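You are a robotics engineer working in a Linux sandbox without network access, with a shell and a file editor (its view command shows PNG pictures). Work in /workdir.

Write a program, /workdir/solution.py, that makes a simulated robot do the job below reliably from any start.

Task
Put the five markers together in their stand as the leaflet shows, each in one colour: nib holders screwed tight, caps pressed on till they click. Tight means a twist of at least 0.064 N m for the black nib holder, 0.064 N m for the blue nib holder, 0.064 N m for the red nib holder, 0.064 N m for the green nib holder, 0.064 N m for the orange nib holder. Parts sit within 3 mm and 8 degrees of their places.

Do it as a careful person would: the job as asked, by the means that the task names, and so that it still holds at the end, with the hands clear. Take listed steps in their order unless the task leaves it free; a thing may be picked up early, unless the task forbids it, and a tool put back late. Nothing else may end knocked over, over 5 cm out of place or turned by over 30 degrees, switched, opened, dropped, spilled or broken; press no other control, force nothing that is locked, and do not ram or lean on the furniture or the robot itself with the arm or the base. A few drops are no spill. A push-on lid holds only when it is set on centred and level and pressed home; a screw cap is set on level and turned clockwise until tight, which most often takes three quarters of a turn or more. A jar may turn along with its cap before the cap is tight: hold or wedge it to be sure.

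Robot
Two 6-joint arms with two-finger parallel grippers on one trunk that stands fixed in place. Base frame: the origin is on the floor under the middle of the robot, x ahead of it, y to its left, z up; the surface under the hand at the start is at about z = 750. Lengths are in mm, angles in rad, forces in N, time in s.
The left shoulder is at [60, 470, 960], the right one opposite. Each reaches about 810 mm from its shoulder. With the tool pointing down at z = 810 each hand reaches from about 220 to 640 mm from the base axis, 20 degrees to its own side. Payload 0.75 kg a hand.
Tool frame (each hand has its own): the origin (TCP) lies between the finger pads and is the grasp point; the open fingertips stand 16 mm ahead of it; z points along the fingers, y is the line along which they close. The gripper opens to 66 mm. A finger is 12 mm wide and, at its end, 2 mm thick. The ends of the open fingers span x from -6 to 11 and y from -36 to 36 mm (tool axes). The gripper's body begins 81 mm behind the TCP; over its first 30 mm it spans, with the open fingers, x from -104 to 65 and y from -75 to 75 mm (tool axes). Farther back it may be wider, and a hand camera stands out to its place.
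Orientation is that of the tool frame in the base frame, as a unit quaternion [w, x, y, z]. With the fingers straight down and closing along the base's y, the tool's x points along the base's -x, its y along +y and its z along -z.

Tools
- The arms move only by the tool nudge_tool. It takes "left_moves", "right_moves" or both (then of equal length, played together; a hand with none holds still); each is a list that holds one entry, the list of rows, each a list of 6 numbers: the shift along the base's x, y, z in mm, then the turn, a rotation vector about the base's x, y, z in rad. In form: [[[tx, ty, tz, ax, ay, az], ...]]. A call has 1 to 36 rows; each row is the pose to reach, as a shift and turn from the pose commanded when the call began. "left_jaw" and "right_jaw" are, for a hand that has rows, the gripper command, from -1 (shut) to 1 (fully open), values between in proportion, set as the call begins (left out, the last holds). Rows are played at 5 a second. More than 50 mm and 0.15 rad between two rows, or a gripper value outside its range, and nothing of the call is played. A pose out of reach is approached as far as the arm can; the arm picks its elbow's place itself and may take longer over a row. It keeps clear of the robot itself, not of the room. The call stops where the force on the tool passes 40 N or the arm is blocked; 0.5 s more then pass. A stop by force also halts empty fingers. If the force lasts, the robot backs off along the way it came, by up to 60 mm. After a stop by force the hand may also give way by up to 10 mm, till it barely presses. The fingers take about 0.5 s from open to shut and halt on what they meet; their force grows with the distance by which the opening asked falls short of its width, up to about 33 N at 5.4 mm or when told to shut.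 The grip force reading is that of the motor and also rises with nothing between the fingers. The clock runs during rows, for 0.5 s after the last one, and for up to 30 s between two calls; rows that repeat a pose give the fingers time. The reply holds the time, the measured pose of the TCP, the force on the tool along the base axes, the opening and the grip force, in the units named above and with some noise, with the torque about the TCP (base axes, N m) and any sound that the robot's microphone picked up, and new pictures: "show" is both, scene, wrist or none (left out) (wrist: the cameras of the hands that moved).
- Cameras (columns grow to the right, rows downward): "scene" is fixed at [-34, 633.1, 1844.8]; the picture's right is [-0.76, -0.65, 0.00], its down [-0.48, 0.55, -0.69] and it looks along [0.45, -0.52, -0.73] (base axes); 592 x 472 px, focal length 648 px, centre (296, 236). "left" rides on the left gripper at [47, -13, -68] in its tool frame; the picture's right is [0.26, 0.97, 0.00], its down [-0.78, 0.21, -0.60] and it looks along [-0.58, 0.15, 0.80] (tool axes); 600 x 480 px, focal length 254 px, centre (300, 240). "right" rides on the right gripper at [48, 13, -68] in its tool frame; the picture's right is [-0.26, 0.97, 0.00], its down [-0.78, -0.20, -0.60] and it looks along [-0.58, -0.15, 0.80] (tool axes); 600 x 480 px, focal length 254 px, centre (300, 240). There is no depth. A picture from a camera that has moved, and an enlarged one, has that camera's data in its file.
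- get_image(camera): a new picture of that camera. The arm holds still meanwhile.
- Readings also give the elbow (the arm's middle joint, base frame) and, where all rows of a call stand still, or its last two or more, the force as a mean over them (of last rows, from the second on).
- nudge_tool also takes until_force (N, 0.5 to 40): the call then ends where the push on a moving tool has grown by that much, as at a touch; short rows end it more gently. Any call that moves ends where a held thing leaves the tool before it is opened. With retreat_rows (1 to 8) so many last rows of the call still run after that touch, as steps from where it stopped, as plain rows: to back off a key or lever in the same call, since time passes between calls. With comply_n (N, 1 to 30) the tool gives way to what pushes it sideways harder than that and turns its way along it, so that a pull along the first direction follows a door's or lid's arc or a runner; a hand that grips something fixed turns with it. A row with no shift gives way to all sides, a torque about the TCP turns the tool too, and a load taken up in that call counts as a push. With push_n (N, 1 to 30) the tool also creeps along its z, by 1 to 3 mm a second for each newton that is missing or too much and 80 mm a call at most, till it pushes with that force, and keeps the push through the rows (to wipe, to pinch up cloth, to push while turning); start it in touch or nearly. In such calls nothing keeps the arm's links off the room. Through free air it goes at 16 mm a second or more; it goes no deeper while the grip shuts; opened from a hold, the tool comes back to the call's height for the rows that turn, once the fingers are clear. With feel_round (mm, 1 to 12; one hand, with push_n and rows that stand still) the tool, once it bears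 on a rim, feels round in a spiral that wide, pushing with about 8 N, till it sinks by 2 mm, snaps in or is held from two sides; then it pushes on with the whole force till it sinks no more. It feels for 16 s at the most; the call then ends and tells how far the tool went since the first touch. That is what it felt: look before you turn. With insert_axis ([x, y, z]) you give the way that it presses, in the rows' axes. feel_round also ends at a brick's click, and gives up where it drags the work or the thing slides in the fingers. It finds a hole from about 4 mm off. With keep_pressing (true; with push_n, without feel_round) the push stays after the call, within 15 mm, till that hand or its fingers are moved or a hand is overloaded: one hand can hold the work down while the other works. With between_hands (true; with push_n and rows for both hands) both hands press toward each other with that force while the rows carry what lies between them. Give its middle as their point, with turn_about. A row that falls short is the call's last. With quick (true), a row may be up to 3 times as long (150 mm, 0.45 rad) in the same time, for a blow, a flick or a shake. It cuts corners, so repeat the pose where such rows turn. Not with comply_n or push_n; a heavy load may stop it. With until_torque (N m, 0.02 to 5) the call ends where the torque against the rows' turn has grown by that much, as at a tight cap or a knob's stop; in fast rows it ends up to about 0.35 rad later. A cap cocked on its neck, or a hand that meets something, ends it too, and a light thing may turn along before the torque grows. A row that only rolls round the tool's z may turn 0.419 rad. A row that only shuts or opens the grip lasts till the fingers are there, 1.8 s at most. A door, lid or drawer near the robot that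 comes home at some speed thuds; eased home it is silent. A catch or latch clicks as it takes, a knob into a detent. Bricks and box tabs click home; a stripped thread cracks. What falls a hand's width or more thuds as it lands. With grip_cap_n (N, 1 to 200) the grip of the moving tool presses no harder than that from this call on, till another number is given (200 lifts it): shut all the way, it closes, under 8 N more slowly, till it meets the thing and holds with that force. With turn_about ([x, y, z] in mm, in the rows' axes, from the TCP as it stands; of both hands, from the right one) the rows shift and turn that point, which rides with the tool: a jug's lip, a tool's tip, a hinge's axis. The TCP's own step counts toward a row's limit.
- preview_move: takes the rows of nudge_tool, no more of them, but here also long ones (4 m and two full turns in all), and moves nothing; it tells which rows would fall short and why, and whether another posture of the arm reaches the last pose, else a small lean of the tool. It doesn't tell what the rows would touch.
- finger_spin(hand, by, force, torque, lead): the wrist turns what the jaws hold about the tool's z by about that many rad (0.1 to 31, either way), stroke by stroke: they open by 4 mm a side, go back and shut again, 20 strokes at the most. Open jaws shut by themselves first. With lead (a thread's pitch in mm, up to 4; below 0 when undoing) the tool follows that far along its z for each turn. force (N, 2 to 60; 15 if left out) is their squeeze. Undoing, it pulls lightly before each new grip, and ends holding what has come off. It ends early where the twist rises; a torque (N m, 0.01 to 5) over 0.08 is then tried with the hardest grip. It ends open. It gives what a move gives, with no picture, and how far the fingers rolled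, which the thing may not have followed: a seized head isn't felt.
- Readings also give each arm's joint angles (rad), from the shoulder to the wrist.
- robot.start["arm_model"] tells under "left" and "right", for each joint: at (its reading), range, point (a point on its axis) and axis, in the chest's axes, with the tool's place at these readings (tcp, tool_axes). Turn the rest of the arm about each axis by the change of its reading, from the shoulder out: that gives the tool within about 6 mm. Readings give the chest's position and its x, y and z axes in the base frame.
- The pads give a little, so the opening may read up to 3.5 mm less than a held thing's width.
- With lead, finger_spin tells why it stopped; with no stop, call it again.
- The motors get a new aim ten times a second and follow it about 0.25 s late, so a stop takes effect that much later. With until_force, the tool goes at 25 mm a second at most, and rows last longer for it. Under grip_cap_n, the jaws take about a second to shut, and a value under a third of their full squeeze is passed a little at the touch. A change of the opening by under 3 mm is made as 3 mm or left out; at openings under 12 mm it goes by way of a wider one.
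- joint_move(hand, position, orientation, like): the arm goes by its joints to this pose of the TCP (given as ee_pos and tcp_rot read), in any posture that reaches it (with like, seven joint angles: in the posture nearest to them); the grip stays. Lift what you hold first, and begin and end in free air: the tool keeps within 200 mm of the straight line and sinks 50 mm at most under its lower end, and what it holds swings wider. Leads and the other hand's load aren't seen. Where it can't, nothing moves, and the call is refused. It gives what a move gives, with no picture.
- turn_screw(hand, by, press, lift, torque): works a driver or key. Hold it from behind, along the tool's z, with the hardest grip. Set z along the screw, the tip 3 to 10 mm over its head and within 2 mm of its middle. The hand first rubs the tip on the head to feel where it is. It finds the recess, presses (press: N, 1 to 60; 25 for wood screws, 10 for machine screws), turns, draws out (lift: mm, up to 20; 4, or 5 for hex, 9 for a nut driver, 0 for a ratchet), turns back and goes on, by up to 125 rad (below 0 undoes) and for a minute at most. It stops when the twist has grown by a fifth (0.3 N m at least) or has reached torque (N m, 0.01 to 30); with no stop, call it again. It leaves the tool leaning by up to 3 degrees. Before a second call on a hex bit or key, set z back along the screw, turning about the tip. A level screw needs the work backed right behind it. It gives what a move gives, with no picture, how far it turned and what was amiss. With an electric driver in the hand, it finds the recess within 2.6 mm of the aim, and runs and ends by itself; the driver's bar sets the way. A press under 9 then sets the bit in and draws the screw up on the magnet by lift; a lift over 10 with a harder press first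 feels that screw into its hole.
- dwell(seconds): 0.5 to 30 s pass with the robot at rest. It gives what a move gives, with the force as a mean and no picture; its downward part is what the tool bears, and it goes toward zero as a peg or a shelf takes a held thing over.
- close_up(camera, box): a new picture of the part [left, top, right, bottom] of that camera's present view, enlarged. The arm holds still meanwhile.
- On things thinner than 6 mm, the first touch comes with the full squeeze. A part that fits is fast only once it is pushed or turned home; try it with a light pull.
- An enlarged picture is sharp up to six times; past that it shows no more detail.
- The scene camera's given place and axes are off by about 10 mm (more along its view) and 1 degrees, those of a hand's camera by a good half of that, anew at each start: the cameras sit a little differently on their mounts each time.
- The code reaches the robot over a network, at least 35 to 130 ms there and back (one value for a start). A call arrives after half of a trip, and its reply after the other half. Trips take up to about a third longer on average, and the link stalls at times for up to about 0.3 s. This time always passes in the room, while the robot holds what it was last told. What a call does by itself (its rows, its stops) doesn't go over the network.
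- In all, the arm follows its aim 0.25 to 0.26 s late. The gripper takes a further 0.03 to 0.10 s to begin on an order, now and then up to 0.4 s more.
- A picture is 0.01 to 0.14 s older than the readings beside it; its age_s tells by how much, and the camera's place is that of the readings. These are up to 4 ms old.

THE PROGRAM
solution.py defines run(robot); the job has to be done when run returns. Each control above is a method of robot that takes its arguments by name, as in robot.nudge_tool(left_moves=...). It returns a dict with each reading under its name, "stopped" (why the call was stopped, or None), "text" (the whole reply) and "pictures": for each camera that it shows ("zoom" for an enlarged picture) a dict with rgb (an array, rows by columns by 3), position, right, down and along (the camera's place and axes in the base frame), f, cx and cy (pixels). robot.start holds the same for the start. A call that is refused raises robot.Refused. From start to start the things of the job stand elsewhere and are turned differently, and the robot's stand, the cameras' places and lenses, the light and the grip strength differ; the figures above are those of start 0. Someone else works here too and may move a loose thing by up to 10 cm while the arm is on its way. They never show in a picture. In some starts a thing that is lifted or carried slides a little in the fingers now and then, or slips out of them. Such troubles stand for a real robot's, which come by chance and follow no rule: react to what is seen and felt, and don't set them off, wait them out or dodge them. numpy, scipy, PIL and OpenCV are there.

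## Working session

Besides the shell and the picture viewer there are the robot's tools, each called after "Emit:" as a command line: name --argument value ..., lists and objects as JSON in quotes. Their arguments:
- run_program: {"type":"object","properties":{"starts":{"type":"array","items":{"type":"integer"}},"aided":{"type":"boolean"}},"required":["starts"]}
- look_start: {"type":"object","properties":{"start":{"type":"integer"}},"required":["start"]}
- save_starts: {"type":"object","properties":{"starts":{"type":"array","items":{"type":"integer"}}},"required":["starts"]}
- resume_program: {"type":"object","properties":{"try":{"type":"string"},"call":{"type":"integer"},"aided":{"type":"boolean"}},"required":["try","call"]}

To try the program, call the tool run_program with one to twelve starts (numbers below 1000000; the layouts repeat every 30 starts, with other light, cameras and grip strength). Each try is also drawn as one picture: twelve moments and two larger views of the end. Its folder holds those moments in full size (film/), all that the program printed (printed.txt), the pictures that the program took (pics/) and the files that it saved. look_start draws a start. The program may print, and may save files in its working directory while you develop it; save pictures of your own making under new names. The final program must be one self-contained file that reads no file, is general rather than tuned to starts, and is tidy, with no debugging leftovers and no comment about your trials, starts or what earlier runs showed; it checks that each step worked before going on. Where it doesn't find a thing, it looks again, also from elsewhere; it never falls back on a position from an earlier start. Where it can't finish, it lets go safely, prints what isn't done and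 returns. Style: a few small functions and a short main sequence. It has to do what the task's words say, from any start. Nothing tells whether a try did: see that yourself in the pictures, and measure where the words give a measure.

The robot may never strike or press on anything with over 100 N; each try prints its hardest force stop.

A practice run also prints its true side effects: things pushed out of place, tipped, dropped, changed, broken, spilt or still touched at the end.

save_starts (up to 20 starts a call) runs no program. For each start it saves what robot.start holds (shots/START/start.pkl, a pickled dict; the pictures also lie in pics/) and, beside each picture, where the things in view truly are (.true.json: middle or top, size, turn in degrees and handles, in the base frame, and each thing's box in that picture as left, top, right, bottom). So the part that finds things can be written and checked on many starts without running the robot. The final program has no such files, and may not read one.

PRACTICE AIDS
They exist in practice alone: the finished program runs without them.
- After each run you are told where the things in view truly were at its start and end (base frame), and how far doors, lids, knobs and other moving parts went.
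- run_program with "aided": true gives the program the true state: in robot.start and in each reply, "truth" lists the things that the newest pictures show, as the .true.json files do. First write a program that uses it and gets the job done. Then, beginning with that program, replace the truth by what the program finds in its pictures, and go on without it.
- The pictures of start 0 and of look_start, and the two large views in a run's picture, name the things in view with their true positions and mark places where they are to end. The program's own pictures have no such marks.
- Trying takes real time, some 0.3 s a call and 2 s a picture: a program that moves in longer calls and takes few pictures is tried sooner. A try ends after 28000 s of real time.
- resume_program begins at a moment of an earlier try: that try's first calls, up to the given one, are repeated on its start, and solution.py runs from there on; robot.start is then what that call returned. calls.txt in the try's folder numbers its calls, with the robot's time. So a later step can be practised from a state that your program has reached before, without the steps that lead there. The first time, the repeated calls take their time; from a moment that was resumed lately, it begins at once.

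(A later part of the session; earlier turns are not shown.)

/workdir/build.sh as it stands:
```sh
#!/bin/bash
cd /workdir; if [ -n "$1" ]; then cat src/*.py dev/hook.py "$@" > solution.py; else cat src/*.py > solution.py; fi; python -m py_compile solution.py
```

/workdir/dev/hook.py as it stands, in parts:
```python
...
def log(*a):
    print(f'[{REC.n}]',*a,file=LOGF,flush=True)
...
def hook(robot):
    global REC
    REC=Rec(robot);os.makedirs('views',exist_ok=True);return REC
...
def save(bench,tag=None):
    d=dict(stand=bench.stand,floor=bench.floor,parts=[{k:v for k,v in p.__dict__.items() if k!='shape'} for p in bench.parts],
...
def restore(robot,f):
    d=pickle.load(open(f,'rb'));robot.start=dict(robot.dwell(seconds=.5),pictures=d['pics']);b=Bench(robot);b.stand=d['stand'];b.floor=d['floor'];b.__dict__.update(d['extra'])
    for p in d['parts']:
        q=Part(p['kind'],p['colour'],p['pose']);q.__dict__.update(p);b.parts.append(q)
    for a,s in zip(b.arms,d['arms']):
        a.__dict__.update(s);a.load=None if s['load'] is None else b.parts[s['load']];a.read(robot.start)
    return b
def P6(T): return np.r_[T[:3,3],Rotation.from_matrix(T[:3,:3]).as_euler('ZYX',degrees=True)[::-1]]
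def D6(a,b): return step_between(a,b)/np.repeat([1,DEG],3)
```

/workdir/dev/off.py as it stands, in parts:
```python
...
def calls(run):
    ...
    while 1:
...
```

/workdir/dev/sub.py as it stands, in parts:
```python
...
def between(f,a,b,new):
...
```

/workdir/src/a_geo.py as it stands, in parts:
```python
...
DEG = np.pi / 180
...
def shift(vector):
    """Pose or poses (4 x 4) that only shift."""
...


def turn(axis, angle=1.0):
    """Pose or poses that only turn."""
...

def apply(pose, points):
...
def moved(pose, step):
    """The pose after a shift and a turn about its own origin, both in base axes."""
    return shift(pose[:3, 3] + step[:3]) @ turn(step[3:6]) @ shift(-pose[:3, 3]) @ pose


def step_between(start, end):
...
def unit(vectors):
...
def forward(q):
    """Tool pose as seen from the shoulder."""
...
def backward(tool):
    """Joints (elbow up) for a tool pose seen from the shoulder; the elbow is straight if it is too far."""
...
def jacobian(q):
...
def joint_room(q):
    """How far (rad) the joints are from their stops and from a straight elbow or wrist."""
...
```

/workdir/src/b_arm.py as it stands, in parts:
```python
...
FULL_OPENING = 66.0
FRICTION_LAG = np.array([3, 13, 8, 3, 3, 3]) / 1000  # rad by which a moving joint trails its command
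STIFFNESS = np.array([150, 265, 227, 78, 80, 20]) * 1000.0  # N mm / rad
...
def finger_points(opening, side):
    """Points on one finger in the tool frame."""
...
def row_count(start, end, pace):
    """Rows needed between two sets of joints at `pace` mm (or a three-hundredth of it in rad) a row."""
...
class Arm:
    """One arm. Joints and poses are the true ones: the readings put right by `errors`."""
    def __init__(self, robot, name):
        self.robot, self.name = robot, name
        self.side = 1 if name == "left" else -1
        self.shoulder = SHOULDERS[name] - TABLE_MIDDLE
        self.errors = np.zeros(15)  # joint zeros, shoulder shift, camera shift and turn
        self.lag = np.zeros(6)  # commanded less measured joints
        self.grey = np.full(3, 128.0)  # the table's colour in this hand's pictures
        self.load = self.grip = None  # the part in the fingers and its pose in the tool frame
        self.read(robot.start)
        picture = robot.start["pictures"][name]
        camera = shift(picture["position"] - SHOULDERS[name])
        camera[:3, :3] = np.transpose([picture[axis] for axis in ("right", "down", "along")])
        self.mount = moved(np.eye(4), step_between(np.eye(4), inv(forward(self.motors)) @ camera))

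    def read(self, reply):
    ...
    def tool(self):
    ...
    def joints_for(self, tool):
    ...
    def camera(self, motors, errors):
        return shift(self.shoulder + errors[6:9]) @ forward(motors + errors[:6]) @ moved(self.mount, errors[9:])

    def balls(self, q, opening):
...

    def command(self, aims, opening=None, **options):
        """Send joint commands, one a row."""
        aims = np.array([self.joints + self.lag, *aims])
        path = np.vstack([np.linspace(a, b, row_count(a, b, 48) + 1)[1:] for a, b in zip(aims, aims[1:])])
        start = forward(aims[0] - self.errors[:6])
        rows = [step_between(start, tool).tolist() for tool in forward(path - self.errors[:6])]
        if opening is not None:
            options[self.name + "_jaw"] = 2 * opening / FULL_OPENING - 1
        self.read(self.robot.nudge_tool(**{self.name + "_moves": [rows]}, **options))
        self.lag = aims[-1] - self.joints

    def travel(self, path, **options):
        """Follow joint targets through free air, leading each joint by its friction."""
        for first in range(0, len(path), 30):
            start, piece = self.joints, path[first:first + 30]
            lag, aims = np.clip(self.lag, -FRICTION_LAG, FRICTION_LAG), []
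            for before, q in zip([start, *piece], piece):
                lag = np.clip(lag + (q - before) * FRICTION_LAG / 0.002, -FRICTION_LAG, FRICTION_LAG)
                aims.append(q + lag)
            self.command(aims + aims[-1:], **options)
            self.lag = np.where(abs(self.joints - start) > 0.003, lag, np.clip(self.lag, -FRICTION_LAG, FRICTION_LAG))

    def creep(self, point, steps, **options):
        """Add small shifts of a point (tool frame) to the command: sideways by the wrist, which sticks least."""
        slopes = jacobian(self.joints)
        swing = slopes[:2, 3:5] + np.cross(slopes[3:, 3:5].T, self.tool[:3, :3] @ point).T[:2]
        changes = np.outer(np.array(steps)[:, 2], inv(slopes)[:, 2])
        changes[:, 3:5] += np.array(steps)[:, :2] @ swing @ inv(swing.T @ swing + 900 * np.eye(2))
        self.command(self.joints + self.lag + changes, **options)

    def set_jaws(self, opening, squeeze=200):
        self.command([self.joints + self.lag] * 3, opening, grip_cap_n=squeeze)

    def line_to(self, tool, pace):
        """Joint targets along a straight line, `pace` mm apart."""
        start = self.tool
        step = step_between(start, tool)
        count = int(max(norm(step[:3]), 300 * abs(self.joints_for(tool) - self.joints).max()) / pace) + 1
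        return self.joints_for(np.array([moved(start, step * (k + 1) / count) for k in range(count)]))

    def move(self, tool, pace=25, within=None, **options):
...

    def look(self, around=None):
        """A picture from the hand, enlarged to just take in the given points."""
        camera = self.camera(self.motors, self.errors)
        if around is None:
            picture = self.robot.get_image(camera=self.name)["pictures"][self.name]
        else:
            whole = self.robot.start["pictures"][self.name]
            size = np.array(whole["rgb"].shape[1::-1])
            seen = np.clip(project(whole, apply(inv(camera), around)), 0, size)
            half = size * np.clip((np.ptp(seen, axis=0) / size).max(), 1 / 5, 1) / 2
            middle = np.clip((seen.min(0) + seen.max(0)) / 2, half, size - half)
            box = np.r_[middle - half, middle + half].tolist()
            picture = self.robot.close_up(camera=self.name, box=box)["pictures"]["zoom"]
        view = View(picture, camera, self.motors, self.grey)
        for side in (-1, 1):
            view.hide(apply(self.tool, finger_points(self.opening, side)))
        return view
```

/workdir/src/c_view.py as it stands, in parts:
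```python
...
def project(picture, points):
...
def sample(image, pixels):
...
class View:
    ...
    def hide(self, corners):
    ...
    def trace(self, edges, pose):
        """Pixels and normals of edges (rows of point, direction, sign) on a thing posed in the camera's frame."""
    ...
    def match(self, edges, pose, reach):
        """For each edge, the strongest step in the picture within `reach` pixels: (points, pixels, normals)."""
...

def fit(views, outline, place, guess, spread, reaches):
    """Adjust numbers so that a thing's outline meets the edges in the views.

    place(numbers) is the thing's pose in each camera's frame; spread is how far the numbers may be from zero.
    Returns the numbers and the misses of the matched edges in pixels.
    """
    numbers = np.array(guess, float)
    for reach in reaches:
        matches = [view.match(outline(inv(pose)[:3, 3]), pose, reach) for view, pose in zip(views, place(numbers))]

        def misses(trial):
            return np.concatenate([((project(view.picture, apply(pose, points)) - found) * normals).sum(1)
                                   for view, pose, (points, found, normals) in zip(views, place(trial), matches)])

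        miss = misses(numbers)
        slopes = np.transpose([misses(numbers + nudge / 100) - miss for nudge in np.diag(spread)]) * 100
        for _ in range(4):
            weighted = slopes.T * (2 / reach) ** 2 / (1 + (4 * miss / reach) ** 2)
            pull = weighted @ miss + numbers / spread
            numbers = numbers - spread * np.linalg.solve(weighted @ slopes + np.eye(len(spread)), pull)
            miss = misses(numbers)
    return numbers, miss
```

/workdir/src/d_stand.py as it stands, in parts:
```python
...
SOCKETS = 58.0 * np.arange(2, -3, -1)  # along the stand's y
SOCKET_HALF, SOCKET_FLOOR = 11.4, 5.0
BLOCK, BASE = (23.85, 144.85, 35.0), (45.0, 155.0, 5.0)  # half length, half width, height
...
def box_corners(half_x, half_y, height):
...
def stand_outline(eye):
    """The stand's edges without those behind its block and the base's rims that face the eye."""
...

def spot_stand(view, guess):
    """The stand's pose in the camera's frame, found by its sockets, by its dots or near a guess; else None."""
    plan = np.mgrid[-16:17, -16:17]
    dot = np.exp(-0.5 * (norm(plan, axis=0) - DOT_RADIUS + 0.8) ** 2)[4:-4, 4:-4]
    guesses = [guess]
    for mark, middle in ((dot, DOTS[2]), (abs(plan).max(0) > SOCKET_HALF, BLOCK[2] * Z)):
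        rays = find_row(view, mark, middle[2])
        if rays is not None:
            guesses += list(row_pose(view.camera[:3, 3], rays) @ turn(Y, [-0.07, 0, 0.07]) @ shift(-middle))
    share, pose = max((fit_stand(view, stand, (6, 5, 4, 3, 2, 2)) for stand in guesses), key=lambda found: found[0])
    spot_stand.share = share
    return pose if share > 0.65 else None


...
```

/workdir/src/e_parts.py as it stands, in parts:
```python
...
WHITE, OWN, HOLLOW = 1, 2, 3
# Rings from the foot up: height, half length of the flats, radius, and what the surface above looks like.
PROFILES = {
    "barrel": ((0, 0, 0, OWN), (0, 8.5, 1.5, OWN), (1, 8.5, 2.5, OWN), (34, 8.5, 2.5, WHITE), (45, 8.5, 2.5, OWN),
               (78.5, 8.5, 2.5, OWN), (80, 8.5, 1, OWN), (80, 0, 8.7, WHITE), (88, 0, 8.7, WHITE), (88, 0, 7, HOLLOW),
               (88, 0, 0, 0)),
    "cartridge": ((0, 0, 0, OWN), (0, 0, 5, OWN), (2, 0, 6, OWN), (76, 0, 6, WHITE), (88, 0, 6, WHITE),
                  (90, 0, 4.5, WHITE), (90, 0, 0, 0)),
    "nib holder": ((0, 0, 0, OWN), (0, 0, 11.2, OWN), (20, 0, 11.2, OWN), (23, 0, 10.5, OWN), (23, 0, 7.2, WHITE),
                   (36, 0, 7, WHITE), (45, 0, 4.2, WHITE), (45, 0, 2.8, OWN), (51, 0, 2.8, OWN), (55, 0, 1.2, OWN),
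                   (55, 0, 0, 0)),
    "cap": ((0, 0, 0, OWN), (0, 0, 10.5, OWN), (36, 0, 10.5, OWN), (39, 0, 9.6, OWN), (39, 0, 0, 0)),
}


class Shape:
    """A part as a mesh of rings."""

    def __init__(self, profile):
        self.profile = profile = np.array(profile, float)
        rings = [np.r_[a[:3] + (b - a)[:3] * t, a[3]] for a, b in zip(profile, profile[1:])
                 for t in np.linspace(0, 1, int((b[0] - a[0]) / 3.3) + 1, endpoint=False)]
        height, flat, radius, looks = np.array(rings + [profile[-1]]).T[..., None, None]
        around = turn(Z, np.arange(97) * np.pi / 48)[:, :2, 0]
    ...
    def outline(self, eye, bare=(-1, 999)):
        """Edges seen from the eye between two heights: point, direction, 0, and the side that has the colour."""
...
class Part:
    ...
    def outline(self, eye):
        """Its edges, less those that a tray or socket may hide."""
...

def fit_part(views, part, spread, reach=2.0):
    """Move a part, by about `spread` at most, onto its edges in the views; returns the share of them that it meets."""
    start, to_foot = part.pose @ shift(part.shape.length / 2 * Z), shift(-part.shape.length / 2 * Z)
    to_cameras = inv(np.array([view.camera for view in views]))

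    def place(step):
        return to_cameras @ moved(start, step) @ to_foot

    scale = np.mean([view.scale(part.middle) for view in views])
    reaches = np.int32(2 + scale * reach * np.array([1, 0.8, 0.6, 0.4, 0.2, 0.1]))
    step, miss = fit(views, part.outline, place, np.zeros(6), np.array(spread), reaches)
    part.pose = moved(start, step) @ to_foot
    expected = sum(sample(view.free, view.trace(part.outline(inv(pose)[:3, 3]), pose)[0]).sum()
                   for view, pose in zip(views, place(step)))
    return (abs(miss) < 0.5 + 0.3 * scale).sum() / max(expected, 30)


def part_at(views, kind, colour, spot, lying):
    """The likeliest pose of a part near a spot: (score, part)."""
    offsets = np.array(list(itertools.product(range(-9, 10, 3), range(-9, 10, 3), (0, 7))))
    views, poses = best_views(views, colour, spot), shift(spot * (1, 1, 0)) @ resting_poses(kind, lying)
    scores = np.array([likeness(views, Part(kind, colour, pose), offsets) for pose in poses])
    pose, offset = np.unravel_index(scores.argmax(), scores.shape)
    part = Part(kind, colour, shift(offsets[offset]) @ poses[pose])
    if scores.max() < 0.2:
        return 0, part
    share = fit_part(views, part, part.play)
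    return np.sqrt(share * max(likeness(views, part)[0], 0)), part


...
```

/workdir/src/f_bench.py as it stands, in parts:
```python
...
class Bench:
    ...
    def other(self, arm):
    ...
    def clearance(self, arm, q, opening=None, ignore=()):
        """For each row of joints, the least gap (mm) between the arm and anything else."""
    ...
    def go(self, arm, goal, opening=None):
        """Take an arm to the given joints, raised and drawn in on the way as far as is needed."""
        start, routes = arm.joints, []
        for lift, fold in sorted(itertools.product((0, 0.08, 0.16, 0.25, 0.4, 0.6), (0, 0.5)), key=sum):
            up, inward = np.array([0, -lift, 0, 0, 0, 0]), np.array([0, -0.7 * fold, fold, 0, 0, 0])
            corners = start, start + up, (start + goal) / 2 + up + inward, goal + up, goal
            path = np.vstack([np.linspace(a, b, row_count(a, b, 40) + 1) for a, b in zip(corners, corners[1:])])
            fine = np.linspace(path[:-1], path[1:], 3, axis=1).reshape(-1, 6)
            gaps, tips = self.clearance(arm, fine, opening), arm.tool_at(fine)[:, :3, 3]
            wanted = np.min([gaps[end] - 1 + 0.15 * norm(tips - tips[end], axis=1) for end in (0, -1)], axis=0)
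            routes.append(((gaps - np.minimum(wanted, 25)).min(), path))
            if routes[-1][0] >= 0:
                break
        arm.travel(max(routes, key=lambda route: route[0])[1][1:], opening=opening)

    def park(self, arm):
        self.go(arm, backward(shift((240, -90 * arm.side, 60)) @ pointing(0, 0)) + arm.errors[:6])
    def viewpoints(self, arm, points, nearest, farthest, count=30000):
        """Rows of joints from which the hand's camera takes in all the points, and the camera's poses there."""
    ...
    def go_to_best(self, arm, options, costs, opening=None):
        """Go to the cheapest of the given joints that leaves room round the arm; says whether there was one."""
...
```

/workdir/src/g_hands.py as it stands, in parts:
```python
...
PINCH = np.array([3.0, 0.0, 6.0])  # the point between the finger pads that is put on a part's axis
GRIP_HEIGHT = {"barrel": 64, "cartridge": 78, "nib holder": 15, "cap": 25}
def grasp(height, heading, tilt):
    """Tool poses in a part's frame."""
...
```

```bash
cd /workdir && cat > tmp/ed.py <<'E'
import sys;sys.path.insert(0,'dev');from sub import *
sub('src/a_geo.py','return shift(pose[:3, 3] + step[:3]) @ turn(step[3:6]) @ shift(-pose[:3, 3]) @ pose','return shift(pose[:3, 3] + step[..., :3]) @ turn(step[..., 3:6]) @ shift(-pose[:3, 3]) @ pose')
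sub('src/b_arm.py','        self.lag = np.zeros(6)  # commanded less measured joints\n','',
'        self.read(robot.start)\n','        self.read(robot.start)\n        self.aim = self.motors  # what the motors were last told\n',
'''        return shift(self.shoulder + errors[6:9]) @ forward(motors + errors[:6]) @ moved(self.mount, errors[9:])
''','''        zeros, shoulder, mount = np.split(errors, (6, 9), -1)
        return shift(self.shoulder + shoulder) @ forward(motors + zeros) @ moved(self.mount, mount)
''')
between('src/b_arm.py','    def command(','    def look(','''    def command(self, aims, opening=None, **options):
        """Send joint commands, one a row."""
        aims = np.vstack([self.aim, aims - self.errors[:6]])
        path = np.vstack([np.linspace(a, b, row_count(a, b, 48) + 1)[1:] for a, b in zip(aims, aims[1:])])
        if opening is not None:
            options[self.name + "_jaw"] = 2 * opening / FULL_OPENING - 1
        for piece in np.array_split(path, len(path) // 36 + 1):
            rows = [step_between(forward(self.aim), tool).tolist() for tool in forward(piece)]
            self.read(self.robot.nudge_tool(**{self.name + "_moves": [rows]}, **options))
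            self.aim = self.motors if self.reply["stopped"] else piece[-1]
            if self.reply["stopped"]:
                break

    def travel(self, path, **options):
        """Follow joint targets, leading each joint by its friction; the lead is taken off at the end."""
        lead, aims = 0, []
        for before, q in zip([self.joints, *path], path):
            lead = np.clip(lead + (q - before) / 0.001, -1, 1)
            aims.append(q + lead * FRICTION_LAG)
        self.command(aims + aims[-1:] * 2 + [path[-1]], **options)

    def trim(self):
        """In free air: take the command to be where the arm has come to rest."""
        self.aim = self.aim - np.clip(self.aim - self.motors, -0.012, 0.012)

    def set_jaws(self, opening, squeeze=200):
        self.command([self.joints] * 3, opening, grip_cap_n=squeeze)

    def move(self, tool, pace=25, **options):
        """Go straight to a tool pose, `pace` mm a row."""
        step = step_between(self.tool, tool)
        count = int(max(norm(step[:3]), 300 * abs(self.joints_for(tool) - self.joints).max()) / pace) + 1
        self.travel(self.joints_for(moved(self.tool, np.linspace(0, step, count + 1)[1:])), **options)

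    def settle(self, tool, within, pace=15):
        """Go straight through free air to a tool pose, and correct until it is met within so many mm."""
        for _ in range(6):
            self.move(tool, pace)
            self.trim()
            if norm(step_between(self.tool, tool) * [1, 1, 0.3, 50, 50, 20]) < within:
                break

''')
sub('src/b_arm.py','''given points."""
''','''given points."""
        self.read(self.robot.dwell(seconds=0.5))
''')
between('src/c_view.py','def fit(',None,'''def fit(views, outline, place, guess, spread, reaches):
    """Adjust numbers so that a thing's outline meets the edges in the views.

    place(rows of numbers) is the thing's pose in each camera's frame; spread is how far the numbers may be from zero.
    Returns the numbers and the misses of the matched edges in pixels.
    """
    numbers, nudges = np.array(guess, float), np.vstack([0 * spread, np.diag(spread) / 100])
    for reach in reaches:
        misses = []
        for view, poses in zip(views, place((numbers + nudges)[:, None]).swapaxes(0, 1)):
            points, found, normals = view.match(outline(inv(poses[0])[:3, 3]), poses[0], reach)
            misses.append(((project(view.picture, apply(poses, points)) - found) * normals).sum(2))
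        first, *nudged = np.hstack(misses)
        miss, slopes = first, (nudged - first) * 100
        for _ in range(4):
            weighted = slopes * (2 / reach) ** 2 / (1 + (4 * miss / reach) ** 2)
            change = np.linalg.solve(weighted @ slopes.T + np.eye(len(spread)), weighted @ first + numbers / spread)
            miss = first - change @ slopes
        numbers = numbers - spread * change
    return numbers, miss


''')
sub('src/d_stand.py','11.4, 5.0','11.4, 10.0')
between('src/d_stand.py','    def place(step):','def spot_stand','''    def place(step):
        return inv(view.camera) @ moved(stand, step)

    step, miss = fit([view], stand_outline, place, np.zeros(6), np.repeat([20, 0.1], 3), reaches)
    pixels, _ = view.trace(stand_outline(inv(place(step))[:3, 3]), place(step))
    return (abs(miss) < 0.5).sum() / max(sample(view.free, pixels).sum(), 150), place(step)


''')
between('src/e_parts.py','PROFILES = {','class Shape','''PROFILES = {
    "barrel": ((0, 0, 0, OWN), (0, 8, 0.8, OWN), (0.9, 8, 2.2, OWN), (2.6, 8, 3, OWN), (34.6, 8, 3, WHITE),
               (45.3, 8, 3, OWN), (77.6, 8, 3, OWN), (79.3, 8, 2.2, OWN), (80.1, 8, 0.8, OWN), (80.1, 0, 8.2, WHITE),
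               (88, 0, 8.2, WHITE), (88, 0, 7.15, HOLLOW), (88, 0, 0, 0)),
    "cartridge": ((0, 0, 0, OWN), (0, 0, 4.8, OWN), (2, 0, 5.8, OWN), (78, 0, 5.8, WHITE), (88, 0, 5.8, WHITE),
                  (90, 0, 4.6, WHITE), (90, 0, 0, 0)),
    "nib holder": ((0, 0, 0, OWN), (0, 0, 11.6, OWN), (20.3, 0, 11.6, OWN), (23.8, 0, 10.75, OWN),
                   (23.8, 0, 7.1, WHITE), (35, 0, 7.1, WHITE), (44.8, 0, 4.2, WHITE), (44.8, 0, 2.8, OWN),
                   (50.7, 0, 2.8, OWN), (54.8, 0, 1, OWN), (54.8, 0, 0, 0)),
    "cap": ((0, 0, 0, OWN), (0, 0, 10.45, OWN), (35.7, 0, 10.45, OWN), (39, 0, 9.5, OWN), (39, 0, 0, 0)),
}


''')
between('src/e_parts.py','def fit_part(','def part_at','''def fit_part(views, part, spread, reach=2.0, slack=0.01, align=False):
    """Move a part, by about `spread` at most, onto its edges in the views; returns the share of them that it meets.

    Each view may be off by `slack` mm; with `align` it is then put right by what was found.
    """
    start = shift(part.middle - part.pose[:3, 3]) @ part.pose
    to_foot, cameras = inv(start) @ part.pose, np.array([view.camera for view in views])

    def shifted_cameras(numbers):
        return shift(numbers[..., 6:].reshape(-1, len(views), 3)) @ cameras

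    def place(numbers):
        return inv(shifted_cameras(numbers)) @ moved(start, numbers) @ to_foot

    scale = np.mean([view.scale(part.middle) for view in views])
    reaches = np.int32(2 + scale * reach * np.array([1, 0.8, 0.6, 0.4, 0.2, 0.1]))
    spread = np.r_[spread, np.full(3 * len(views), slack)]
    numbers, miss = fit(views, part.outline, place, 0 * spread, spread, reaches)
    part.pose = moved(start, numbers) @ to_foot
    for view, camera in zip(views if align else (), shifted_cameras(numbers)[0]):
        view.camera = camera
    expected = sum(sample(view.free, view.trace(part.outline(inv(pose)[:3, 3]), pose)[0]).sum()
                   for view, pose in zip(views, place(numbers)[0]))
    return (abs(miss) < 0.5 + 0.3 * scale).sum() / max(expected, 30)


''')
sub('src/f_bench.py','[1][1:], opening=opening)\n','[1][1:], opening=opening)\n        arm.trim()\n')
sub('dev/hook.py',"a.read(robot.start)\n    return b","a.read(robot.start)\n        if 'aim' not in s: a.aim=a.motors\n    return b")
E
python tmp/ed.py
cat > dev/x.py <<'E'
def part_of(b,name): return next(p for p in b.parts if repr(p)==name)
class Sock:
    def __init__(s,y): s.pose=np.eye(4);s.middle=np.array([0,y,35.]);s.outline=stand_outline
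_move=Arm.move
def move(self,tool,*a,**k):
    _move(self,tool,*a,**k);log('   mv',D6(tool,self.tool),np.int32(1000*(self.joints-self.joints_for(tool))),self.force,self.reply.get('sound') or '')
Arm.move=move
def best_tool(b,a,part,pose,tilt,rise,ignore=()):
    H=np.arange(0,360,90 if part.kind=='barrel' else 5)*DEG;T=pose@grasp(GRIP_HEIGHT[part.kind],H,tilt*DEG)
    q=a.joints_for(T);room=np.minimum(joint_room(q),joint_room(a.joints_for(shift(rise*Z)@T)));c=b.clearance(a,q,2*part.shape.radius+16,(part,*ignore))
    i=np.argmax(np.minimum(room*60,c+(100 if a.load else 0))-abs(q[:,3]));log('heading',H[i]/DEG,'room',room[i],'clear',c[i]);return T[i]
def xpick(b,a,part,tilt):
    T=best_tool(b,a,part,part.pose,tilt,60);G=inv(part.pose)@T
    b.go(a,a.joints_for(shift(60*Z)@T),2*part.shape.radius+20);p0=part.pose
    V=[a.look(apply(part.pose,part.shape.hull*1.3-5*Z))];log('pre',fit_part(V,part,part.play,3),D6(p0,part.pose))
    T=part.pose@G;a.settle(shift(10*Z)@T,3);p0=part.pose
    V+=[a.look(apply(part.pose,part.shape.hull*1.3-5*Z))];log('pre',fit_part(V,part,part.play,2),D6(p0,part.pose))
    T=shift(part.middle-(p0[:3,3]+p0[:3,2]*part.shape.length/2))@T;a.settle(T,1,5)
    a.set_jaws(0);log('grip',a.opening,a.reply[a.name+'_grasp_force'],D6(T,a.tool))
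    a.load,a.grip=part,inv(a.tool)@part.pose
    a.move(shift(40*Z)@a.tool,8);part.pose=p0=a.tool@a.grip
    v=a.look(apply(part.pose,part.shape.hull*1.2-4*Z));log('inhand',fit_part([v],part,(1,1,1,.05,.05,.05),2),D6(p0,part.pose));a.grip=inv(a.tool)@part.pose;log('tool in part',P6(inv(a.grip)),'pinch',apply(inv(a.grip),PINCH[None]))
def xhover(b,a,mouth,tilt,target):
    part=a.load;T=best_tool(b,a,part,mouth,tilt,25)
    H=np.arange(0,360,90 if part.kind=='barrel' else 1)*DEG;C=mouth@turn(Z,H);mouth=C[np.argmin([norm(step_between(T,c@inv(a.grip))[3:]) for c in C])]
    b.go(a,a.joints_for(shift(28*Z)@mouth@inv(a.grip)));a.settle(shift(12*Z)@mouth@inv(a.grip),2)
    return xmeasure(b,a,mouth,target,True)
def xmeasure(b,a,mouth,target,go=False):
    part=a.load;V=xlook(b,a,mouth,go);part.pose=p0=a.tool@a.grip;t0=target.pose;C=[v.camera for v in V]
    for s in (-1,1): V[1].hide(apply(a.tool,finger_points(a.opening,s)))
    log('target',fit_part(V,target,(.2,.2,.1,.015,.015,.02) if isinstance(target,Part) else (.01,)*3+(.002,)*3,3,1.5,True),D6(t0,target.pose),[(v.camera-c)[:3,3] for v,c in zip(V,C)])
    log('stereo',fit_part(V,part,(2,2,2,.05,.05,.05 if part.kind=='barrel' else 1e-4),2),D6(p0,part.pose),'in target',P6(inv(target.pose)@part.pose));a.grip=inv(a.tool)@part.pose
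    return target.pose@inv(t0)@mouth
def xlook(b,a,mouth,go=False,h=70):
    o=b.other(a);pts=apply(mouth,box_corners(18,18,(a.load.shape.length if a.load else h)+75)-60*Z)
    if go:
        Q,C=b.viewpoints(o,pts,190,330);S=unit(C[:,:3,3]-mouth[:3,3]);own=unit((a.camera(a.motors,a.errors)[:3,3]-mouth[:3,3])*(1,1,0))
        b.go_to_best(o,Q,2*abs(S@own)+3*abs(S[:,2]-.4)+.1*abs(Q-o.joints).sum(1),66)
    return [a.look(pts),o.look(pts)]
def xlower(a,mouth,depths):
    a.settle(shift(4*Z)@mouth@inv(a.grip),.5,4)
    for d in depths:
        T=shift(-d*Z)@mouth@inv(a.grip);a.move(T,3)
        if a.tool[2,3]-T[2,3]>3: break
    log('foot',(a.tool@a.grip)[:3,3])
def xrelease(a):
    p=a.load;p.pose=a.tool@a.grip;a.set_jaws(2*p.shape.radius+14);a.load=None;a.move(shift(50*Z)@a.tool@shift(-15*Z),10)
E
cat > dev/e8.py <<'E'
def run(robot):
    robot=hook(robot);b=restore(robot,'/workdir/runs/009_start5/state_barrel.pkl');L,R=b.arms
    bar=part_of(b,'blue barrel');bar.pose=shift((0,58,10))
    p=part_of(b,'blue cartridge');xpick(b,L,p,30)
    m=xhover(b,L,shift((0,58,98)),30,bar)
    xlower(L,m,(6,20,35,50,62));xlook(b,L,m);xrelease(L);xlook(b,L,m,h=10);b.park(L);save(b,'cart')
    p=part_of(b,'blue nib holder');xpick(b,R,p,50)
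    m=xhover(b,R,bar.pose@shift(100*Z),50,bar);save(b,'nibhover')
E
./build.sh dev/x.py dev/e8.py; tail -3 runs/009_start5/calls.txt | cut -c1-150; python tmp/c7.py 5
```

```text
149 352.2 s nudge_tool
150 352.3 s close_up
151 352.4 s close_up
5 orange 8s: nib 0.78 ; cap 0.75 ; car 0.72 e0; bar 0.59 e1; | car 0.30
5 green 7s: cap 0.76 ; bar 0.72 e1; car 0.72 e1; nib 0.62 ; | car 0.36
5 red 12s: nib 0.75 e1; cap 0.69 e1; bar 0.68 e1; car 0.67 e1; | car 0.29
5 blue 11s: cap 0.75 e1; bar 0.68 e1; car 0.62 e0; nib 0.62 e1; | nib 0.28
5 black 21s: cap 0.65 e1; car 0.65 e0; bar 0.56 e1; nib 0.55 e1; | cap 0.28
```

Emit:
resume_program --try "009_start5" --call 151

```text
start 5: the program ran to its end; ended at 471 s after 71 calls; force stops 0; side effects: mk blue nib is still touched; picture: runs/011_start5/film.png
truly, at the start (base frame, mm): black barrel middle [537.0, 406.0, 794.0], turned 40.0 degrees; black ink cartridge middle [562.0, 260.0, 800.0], turned -90.0 degrees; blue barrel middle [614.0, 340.0, 799.0], turned -90.0 degrees; blue ink cartridge middle [406.0, 260.0, 800.0], turned -90.0 degrees; red barrel middle [406.0, 340.0, 799.0], turned -90.0 degrees; red ink cartridge middle [614.0, 260.0, 800.0], turned -90.0 degrees; green barrel middle [458.0, 340.0, 799.0], turned -90.0 degrees; green ink cartridge middle [510.0, 260.0, 800.0], turned -90.0 degrees; orange barrel middle [682.0, 361.0, 794.0], turned 91.0 degrees; orange ink cartridge middle [458.0, 260.0, 800.0], turned -90.0 degrees; black nib holder middle [714.0, -380.0, 777.0], turned 180.0 degrees; black marker cap middle [614.0, -340.0, 777.0], turned -90.0 degrees; blue nib holder middle [630.0, -254.0, 785.0], turned -134.0 degrees; blue marker cap middle [403.0, -227.0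, 777.0], turned -8.0 degrees; red nib holder middle [387.0, -155.0, 777.0], turned 36.0 degrees; red marker cap middle [525.0, -416.0, 769.0], turned -126.0 degrees
truly, at the end (base frame, mm): black barrel middle [537.0, 406.0, 794.0], turned 40.0 degrees; black ink cartridge middle [561.0, 260.0, 800.0], turned -90.0 degrees; blue barrel middle [515.0, 58.0, 804.0], turned 0.0 degrees; blue ink cartridge middle [515.0, 58.0, 815.0], turned -155.0 degrees; red barrel middle [405.0, 340.0, 799.0], turned -90.0 degrees; red ink cartridge middle [613.0, 260.0, 800.0], turned -90.0 degrees; green barrel middle [457.0, 340.0, 799.0], turned -90.0 degrees; green ink cartridge middle [509.0, 260.0, 800.0], turned -90.0 degrees; orange barrel middle [682.0, 361.0, 794.0], turned 91.0 degrees; black nib holder middle [714.0, -380.0, 777.0], turned 180.0 degrees; black marker cap middle [614.0, -340.0, 777.0], turned -90.0 degrees; blue nib holder middle [514.0, 57.0, 897.0], turned -156.0 degrees; blue marker cap middle [403.0, -227.0, 777.0], turned -8.0 degrees; red marker cap middle [525.0, -416.0, 769.0], turned -126.0 degrees; green nib holder middle [553.0, -188.0, 777.0], turned -140.0 degrees; green marker cap middle [406.0, -340.0, 777.0], turned -90.0 degrees
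```

```bash
cd /workdir && ./lg 011; ./sv 011 4 330
```

```text
[1] heading 29.99 room 0.53 clear 31.19
[4] pre 0.93 [0.17 0.03 -1.92 0.13 -0.02 -1.34]
[5] mv [-3.73 4.11 6.72 0.27 0.03 0.86] [-2 -23 9 -11 23 2] [-3.9 5. -2.7] 
[6] mv [2.02 0.53 4.7 0.01 -0.57 0.28] [1 -8 -4 4 9 -2] [1.9 -1. -1.1] 
[8] pre 0.89 [0.36 0.28 0.22 0.26 -0.31 -1.88]
[9] mv [-0.59 0.32 0.18 -0.08 -0.05 -0.01] [0 -2 3 1 -1 -2] [-0.3 1.3 -1.4] 
[10] grip 10.1 32.8 [-0.59 0.32 0.28 -0.08 -0.06 -0.01]
[11] mv [-0.21 -1.37 -0.53 -0.2 0.29 -0.23] [0 1 -2 -8 -2 9] [2.5 -1.9 -0.8] 
[13] inhand 0.89 [0.39 0.52 -0.09 -0.05 -0.38 -0.31]
[13] tool in part [-0.5 -0.42 85.17 -179.94 29.29 -147.82] pinch [[-0.23 -0.26 78.47]]
[13] heading 320.0 room 0.57 clear -0.51
[15] mv [-0.97 -2.48 -6.52 -0.08 1.3 -0.13] [1 18 -15 -21 12 8] [-1.9 1.6 -3.2] 
[16] mv [0.97 -1.21 -3.32 -0.25 0.09 0.01] [1 7 -1 -5 -8 1] [11.8 -9.9 1. ] 
[21] target 0.71 [0.03 0.24 -0. 0.24 0.02 0.22] [array([-0.13, -0.01, 0.27]), array([-2.54, -2.95, 0.83])]
[21] stereo 0.81 [-0.25 0.11 0.36 -0.06 -0.16 -0. ] in target [0.32 -0.98 97.33 0. -0.5 -72.27]
[22] mv [-1.87 1.69 1.73 0.19 0.24 -0.16] [0 -8 6 -2 6 4] [-7.3 8. -3.5] 
[23] mv [1.73 -0.88 2.48 -0.13 -0.38 0.52] [-1 1 -9 10 1 -14] [-2. 2.2 -3.2] 
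[24] mv [-2.02 -0.18 -2.82 0.04 0.47 -0.18] [0 0 5 -7 0 4] [-6.8 5.4 -4. ] 
[25] mv [1.33 -1.53 3.44 -0.33 -0.28 0.17] [0 0 -10 1 2 -4] [0.4 -0.2 -0.3] 
[26] mv [-0.38 0.87 -3.07 0.02 0.17 -0.03] [1 0 8 -3 -6 2] [0.3 1.2 -1.9] 
[27] mv [-1.01 -0.64 -0.21 0.26 -0.04 -0.38] [-2 0 0 1 2 4] [3.2 -5. -0.4] 
[28] mv [0.65 0.41 2.28 -0.15 -0.07 0.2 ] [1 -2 -2 0 2 -2] [-4. 4.7 -2.3] 
[29] mv [0.09 2. 0.76 0.05 -0.18 0.24] [1 -6 9 5 -4 -5] [-7.8 7.1 -2.9] 
[30] mv [-0.47 0.9 2.61 -0.12 -0.19 -0.15] [0 -8 7 -1 -3 4] [0.2 -0.6 -0.5] 
[31] mv [0.05 1.04 2.82 -0.17 -0.08 0.18] [1 -7 4 0 0 -1] [-5.9 4.3 -1.5] 
[32] mv [-1.43 1.71 2.99 -0.09 -0.23 0.26] [0 -13 15 6 -5 -9] [-9.8 8.8 -0.9] 
[32] foot [-1.02 59.44 38.98]
[38] mv [-0.22 -0.08 -0.31 -0.11 0.18 0.05] [0 0 0 -4 0 0] [3.8 -2.8 -0.2] 
[43] saved cart t 418.2 wall 86 cpu 2
[43] heading 50.0 room 0.24 clear 5.45
[47] pre 0.85 [-0.2 0.08 -0.8 -0.08 -0.13 2.54]
[48] mv [-0.41 -2.28 -1. -2.05 0.82 0.42] [2 -3 -12 -95 -6 78] [2.4 0.5 -0.3] 
[49] mv [-6.21 -4.18 -7.72 -2.06 2.06 0.34] [0 -1 4 -95 -3 81] [-9.3 -1.7 0.9] 
[50] mv [-3.65 -3.1 -5.44 -1.75 1.52 0.38] [0 0 -3 -84 -1 71] [-3.4 0.4 -0.8] 
[51] mv [-5.1 -2.53 -6.25 -1.63 1.29 0.71] [0 0 3 -67 0 48] [-1.3 1. -2.1] 
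[52] mv [-2.85 -1.87 -3.69 -1.25 0.82 0.54] [0 0 0 -53 0 38] [-1.5 0.1 -1.1] 
[53] mv [-2.6 -1.59 -3.34 -1.07 0.6 0.54] [0 0 0 -41 0 26] [-5.8 -0.3 0.5] 
[55] pre 0.76 [-0.12 -0.04 0.13 0.08 -0.13 3.97]
[56] mv [-1.1 -1. -2.4 -0.95 0.18 0.63] [0 1 -3 -33 0 16] [2.5 1.1 -3.1] 
[57] mv [-2.89 -0.95 -3.23 -0.51 0.33 0.36] [0 0 7 -10 0 0] [-4.5 0.4 -1.1] 
[58] mv [0.3 0.25 0.59 -0.23 -0.26 0.36] [0 0 -2 -5 1 -2] [-1.4 0.1 -1.4] 
[59] grip 21.7 33.2 [0.5 0.15 0.69 -0.23 -0.29 0.34]
[60] mv [1.45 0.11 -1.61 0.16 -0.07 -0.17] [0 6 -5 8 -1 -5] [4.8 1.2 -3.5] 
[62] inhand 0.70 [0.35 0.03 0.78 0.58 0.14 0.01]
[62] tool in part [-1.64 -1.62 21.3 -178.76 49.47 -132.7 ] pinch [[0.23 0.21 15.12]]
[62] heading 29.99 room 0.27 clear -4.23
[64] mv [3.24 -1.09 5.64 -0.41 -0.57 -0.48] [0 1 -19 -7 20 -3] [-10.1 -14.9 0.2] 
[65] mv [1.62 1.07 4.01 0.42 -0.26 -0.09] [0 0 -10 1 1 -1] [-4.9 -5.7 0.5] 
[66] mv [-0.57 -0.56 -1.67 -0.29 0.03 0.1 ] [0 0 4 -1 0 -1] [4.5 6.7 1.2] 
[71] target 0.63 [0.08 -0.15 -0.01 -0.19 -0.07 -0.07] [array([-0.41, -0.53, 0.87]), array([-0.8 , 0.75, 0.5 ])]
[71] stereo 0.68 [0.23 -0.33 0.54 0.23 -0.77 0. ] in target [-0.54 -1.11 109.76 0.41 -0.5 -15.84]
[71] saved nibhover t None wall 156 cpu 2
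```

View /workdir/tmp/m.png

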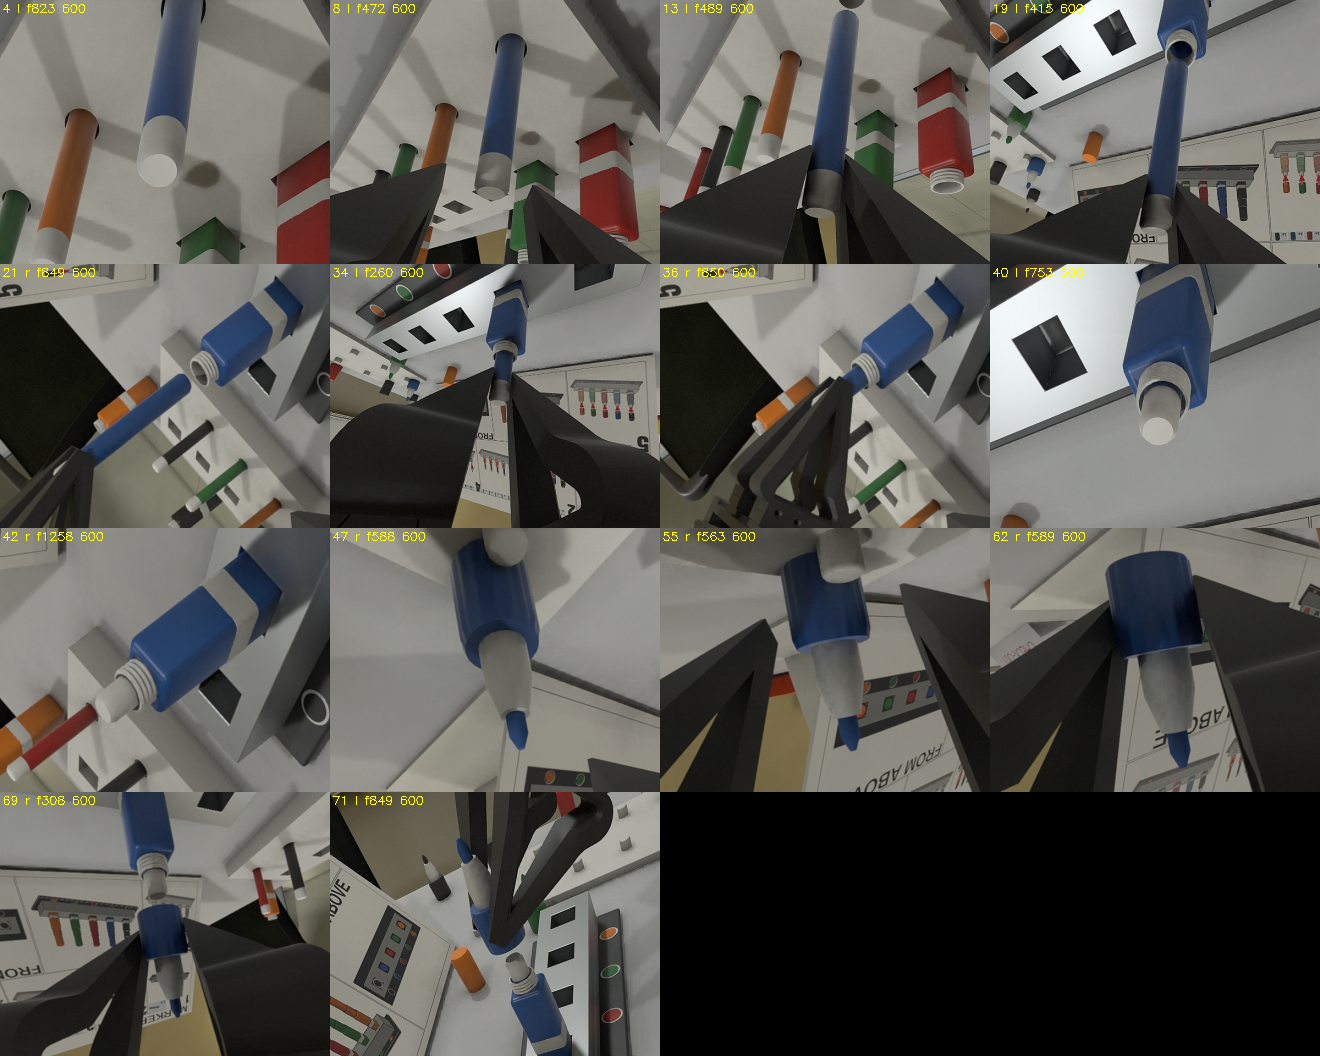

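```bash
cd /workdir && cat >> dev/off.py <<'E'
def jointlog(run,name):
    "per call: n, time, motors, cartesian-accumulated aim (from first reading), joint torques, lead aim"
    C=calls(run);a=Arm.__new__(Arm);a.name=name;a.side=1 if name=='left' else -1;out=[];cmd=None
    for c in C:
        if name+'_ee_pos' not in c: continue
        a.read(c)
        if cmd is None: cmd=forward(a.motors)
        rows=c['call'][1].get(name+'_moves');pre=cmd
        if rows: pre=moved(cmd,np.array(rows[0][max(-2,-len(rows[0]))]));cmd=moved(cmd,np.array(rows[0][-1]))
        tau=jacobian(a.motors).T@np.r_[c[name+'_force'],np.array(c[name+'_moment'])*1000]
        out.append(dict(n=c['n'],t=c['time'],q=a.motors,aim=backward(cmd),lead=backward(pre),tau=tau,rows=len(rows[0]) if rows else 0,c=c))
    return out
E
cat > tmp/f2.py <<'E'
exec(open('/workdir/dev/off.py').read())
I=lambda x:' '.join(f'{v:4.0f}' for v in 1000*x)
for name,lo,hi in (('left',1,33),('right',43,60)):
  L=jointlog('011*',name)
  for p,d in zip(L,L[1:]):
    if lo<=d['n']<=hi: print(d['n'],d['rows'],f"{d['t']-p['t']:.1f}",'| dq',I(np.clip(d['q']-p['q'],-.099,.099)),'| lead-q',I(d['lead']-d['q']),'| aim-q',I(d['aim']-d['q']),'| tau/K',I(-d['tau']/STIFFNESS))
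E
python tmp/f2.py
```

```text
1 0 1.1 | dq   -0   -1    1    0   -0    0 | lead-q    0    1   -1   -0    0   -0 | aim-q    0    1   -1   -0    0   -0 | tau/K    6   -6   15   -5   44   -3
2 15 3.7 | dq   74  -99   99   99   14  -99 | lead-q   17   17   16   -7  -34   -3 | aim-q   14   30    8  -10  -31    0 | tau/K    2   -1    4   -2   10    1
3 0 1.1 | dq    0    0    0    0    0    0 | lead-q   14   30    8  -10  -31    0 | aim-q   14   30    8  -10  -31    0 | tau/K    2    1    4   -1    8   -0
5 8 2.3 | dq   13   99   77   73  -99  -99 | lead-q   17   54    2    5  -38   -4 | aim-q   14   41   -6    2  -36   -1 | tau/K   -4   -6  -12    6  -10   -3
6 4 1.4 | dq    3   16  -13   16  -14   -5 | lead-q   16   50  -10    0  -35   -0 | aim-q   13   37   -2   -3  -33    2 | tau/K   -1   -1    2   -0    5    5
7 0 1.1 | dq    0    0    0    0    0    0 | lead-q   13   37   -2   -3  -33    2 | aim-q   13   37   -2   -3  -33    2 | tau/K    1   -2    1    2    5    5
9 6 1.9 | dq   -1   29   14   17  -33  -28 | lead-q   11   55   -1   -0  -33    2 | aim-q   13   41   -8   -3  -30    5 | tau/K   -2   -3   -3    1   -3   -2
10 3 1.4 | dq   -0   -0    0   -0    0    0 | lead-q   13   41   -8   -3  -30    5 | aim-q   13   41   -8   -3  -30    5 | tau/K   -2   -2   -1   -1    2   -2
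11 9 2.4 | dq    0  -89  -36  -85   90   99 | lead-q   13   22   -6   -1  -26   -1 | aim-q   13   36    1    2  -29   -4 | tau/K   -0   -1    3   -1    3    1
12 0 1.1 | dq    0   -1    1   -0   -1    0 | lead-q   13   37    0    2  -28   -4 | aim-q   13   37    0    2  -28   -4 | tau/K    4   -2    2    1    5    0
14 20 4.8 | dq   48   99  -99  -99   99   99 | lead-q   -1   15   14   33  -25  -16 | aim-q   -4    1   23   36  -28  -19 | tau/K    2   -4   -9    0  -14   -3
15 5 1.6 | dq   -4    1   50   12  -61  -16 | lead-q   -8  -13   28   42  -28  -22 | aim-q   -5    0   19   39  -25  -18 | tau/K    1   -7   -7   -1   -6   -2
16 4 1.4 | dq   -0  -11   14   16  -20   -7 | lead-q   -9  -14   25   39  -19  -24 | aim-q   -6   -1   17   36  -16  -21 | tau/K   -4    2   16   -1   31    4
17 0 4.4 | dq   -0   -1    2    2   -0    0 | lead-q   -6    1   15   34  -16  -21 | aim-q   -6    1   15   34  -16  -21 | tau/K   -1   -2   10   -0   23    3
18 0 1.1 | dq   -0   -0    0   -0    0    0 | lead-q   -5    1   15   34  -16  -21 | aim-q   -5    1   15   34  -16  -21 | tau/K   -2    0   11   -1   24    3
20 0 1.2 | dq    0   -1    2    0   -2    0 | lead-q   -5    2   13   34  -14  -21 | aim-q   -5    2   13   34  -14  -21 | tau/K    1   -2    8    1   19    2
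22 5 1.7 | dq   -1    1    7    6    7   -5 | lead-q  -10   21   17   42  -25  -29 | aim-q   -7    8   10   39  -22  -26 | tau/K   -3   -8  -16   -1  -26   -2
23 4 1.4 | dq   -2   10  -16   13   -5  -19 | lead-q   -7   19   11   32  -27  -15 | aim-q   -5    6   19   29  -24  -12 | tau/K   -1   -7   -7    1   -7    1
24 5 1.6 | dq    1   -1   15  -18   -2   19 | lead-q   -1   -8   21   34  -27  -16 | aim-q   -4    5   13   36  -24  -19 | tau/K    3   -9  -15    2  -20    0
25 4 1.4 | dq   -0    0  -17    9    3   -9 | lead-q   -2   -6   16   39  -25  -18 | aim-q   -4    4   24   35  -26  -15 | tau/K   -0    0    1   -1    4   -2
26 4 1.4 | dq    2   -0   19   -4   -9    7 | lead-q   -3   -6   23   36  -22  -15 | aim-q   -5    4   15   39  -19  -18 | tau/K   -4   -4   -3   -0   -1    3
27 4 1.4 | dq   -4   -0  -10    5   10    2 | lead-q   -6   -3    8   40  -19  -25 | aim-q   -3    4   16   37  -22  -22 | tau/K    6   -1    4    2    9   -2
28 7 2.0 | dq    3    5   18   -0  -28   -9 | lead-q   -1   21   24   37  -26  -24 | aim-q   -4    7   17   38  -24  -21 | tau/K   -3   -5   -9   -1  -13   -3
29 9 2.6 | dq    0    9   36    7  -45   -5 | lead-q   -7   25   11   37  -19  -20 | aim-q   -4   12    4   34  -16  -20 | tau/K    1   -7  -15    0  -23   -5
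30 9 2.4 | dq   -0   14   21   -5  -38    7 | lead-q   -7   28   12   40  -20  -29 | aim-q   -4   15    4   43  -17  -32 | tau/K    1   -1   -0    2    1    4
31 9 2.6 | dq    0   19   17    3  -35   -9 | lead-q   -7   28   13   47  -22  -32 | aim-q   -4   14    6   44  -19  -29 | tau/K    4   -5  -10    1  -14   -3
32 8 2.2 | dq   -2   10   25    9  -35  -10 | lead-q   -5   34    1   41  -16  -25 | aim-q   -2   21   -6   38  -13  -23 | tau/K    1   -5  -16    1  -25   -2
33 0 1.0 | dq    0    0   -1   -2    1    1 | lead-q   -2   21   -5   40  -14  -24 | aim-q   -2   21   -5   40  -14  -24 | tau/K    2   -6  -16    1  -23   -5
43 0 4.8 | dq   -0    0    0    0    1    0 | lead-q  -12   20   18   29   55  -17 | aim-q  -12   20   18   29   55  -17 | tau/K   -2    0    1    0   -2    0
44 27 6.1 | dq  -99   99  -99  -99   99  -99 | lead-q   13   -8   42  136  -14   -2 | aim-q    0    6   26  106   -9  -99 | tau/K  -11    4  -10    5  -14   -7
45 27 6.1 | dq  -99   99  -99  -99   72  -99 | lead-q  -13   24   15  114   -1 -104 | aim-q  -10   11   24  117   -4 -102 | tau/K    3   -0    8   -5   10   -0
46 0 1.1 | dq    0   -0    1    0   -2    0 | lead-q  -10   11   23  117   -3 -102 | aim-q  -10   11   23  117   -3 -102 | tau/K    2    1    7   -4    7   -1
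48 9 2.5 | dq   -6   99   -6   99   -9  -99 | lead-q  -16   29   -2   98   13  -83 | aim-q  -13   16    6   96   10  -81 | tau/K    2    1    3   -0    7    5
49 5 1.6 | dq   -2    2   17    0    3    3 | lead-q  -16   31    7  108   16  -97 | aim-q  -13   18    0  106   13  -95 | tau/K   -5   -4  -12    6  -10   -4
50 5 1.6 | dq   -0    2   -8   11    2  -10 | lead-q  -14   30   -5  109   19  -99 | aim-q  -13   17    4  107   16  -97 | tau/K   -5   -4   -6    3   -3   -2
51 5 1.6 | dq    0   -0    7   17    2  -23 | lead-q  -15   13    8  104   19  -88 | aim-q  -14   17    0  101   16  -85 | tau/K   -4   -5   -4    2    1   -2
52 5 1.6 | dq   -0   -0   -4   14   -0  -10 | lead-q  -15   16   -7  102   17  -90 | aim-q  -14   17    1   99   17  -87 | tau/K   -3   -3   -4    1   -4   -2
53 5 1.6 | dq   -0    0    1   12    0  -12 | lead-q  -14   20    6  101   19  -89 | aim-q  -14   18    0   99   17  -86 | tau/K   -7   -3   -8    3  -11   -3
54 0 1.1 | dq    0    0   -1    0   -0    0 | lead-q  -14   17    1   98   18  -86 | aim-q  -14   17    1   98   18  -86 | tau/K   -3   -1   -5    2   -7   -4
56 8 2.3 | dq   -0   24   -8   37   -3  -44 | lead-q  -14   29   -5  103   17  -89 | aim-q  -14   16    3  100   20  -86 | tau/K   -1   -5   -1   -0    2   -2
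57 5 1.6 | dq   -0   -2   11   23    0  -16 | lead-q  -13    3    4   92   22  -84 | aim-q  -13   16   -4   89   20  -81 | tau/K   -7   -5   -8    3   -7   -5
58 4 1.4 | dq    0   -0  -10    5    1   -3 | lead-q  -13   16  -10   97   20  -79 | aim-q  -13   17   -2   94   19  -79 | tau/K   -2   -4   -4    2   -2   -1
59 3 1.4 | dq   -0    0   -0    0   -0    0 | lead-q  -13   17   -2   94   20  -79 | aim-q  -13   17   -2   94   20  -79 | tau/K   -4   -0   -1    2   -3    4
60 9 2.5 | dq   -0  -81    9  -99   17   99 | lead-q  -13   -5   15   88   16  -74 | aim-q  -13    8    7   91   13  -77 | tau/K    2   -5    1    1    9    4
```

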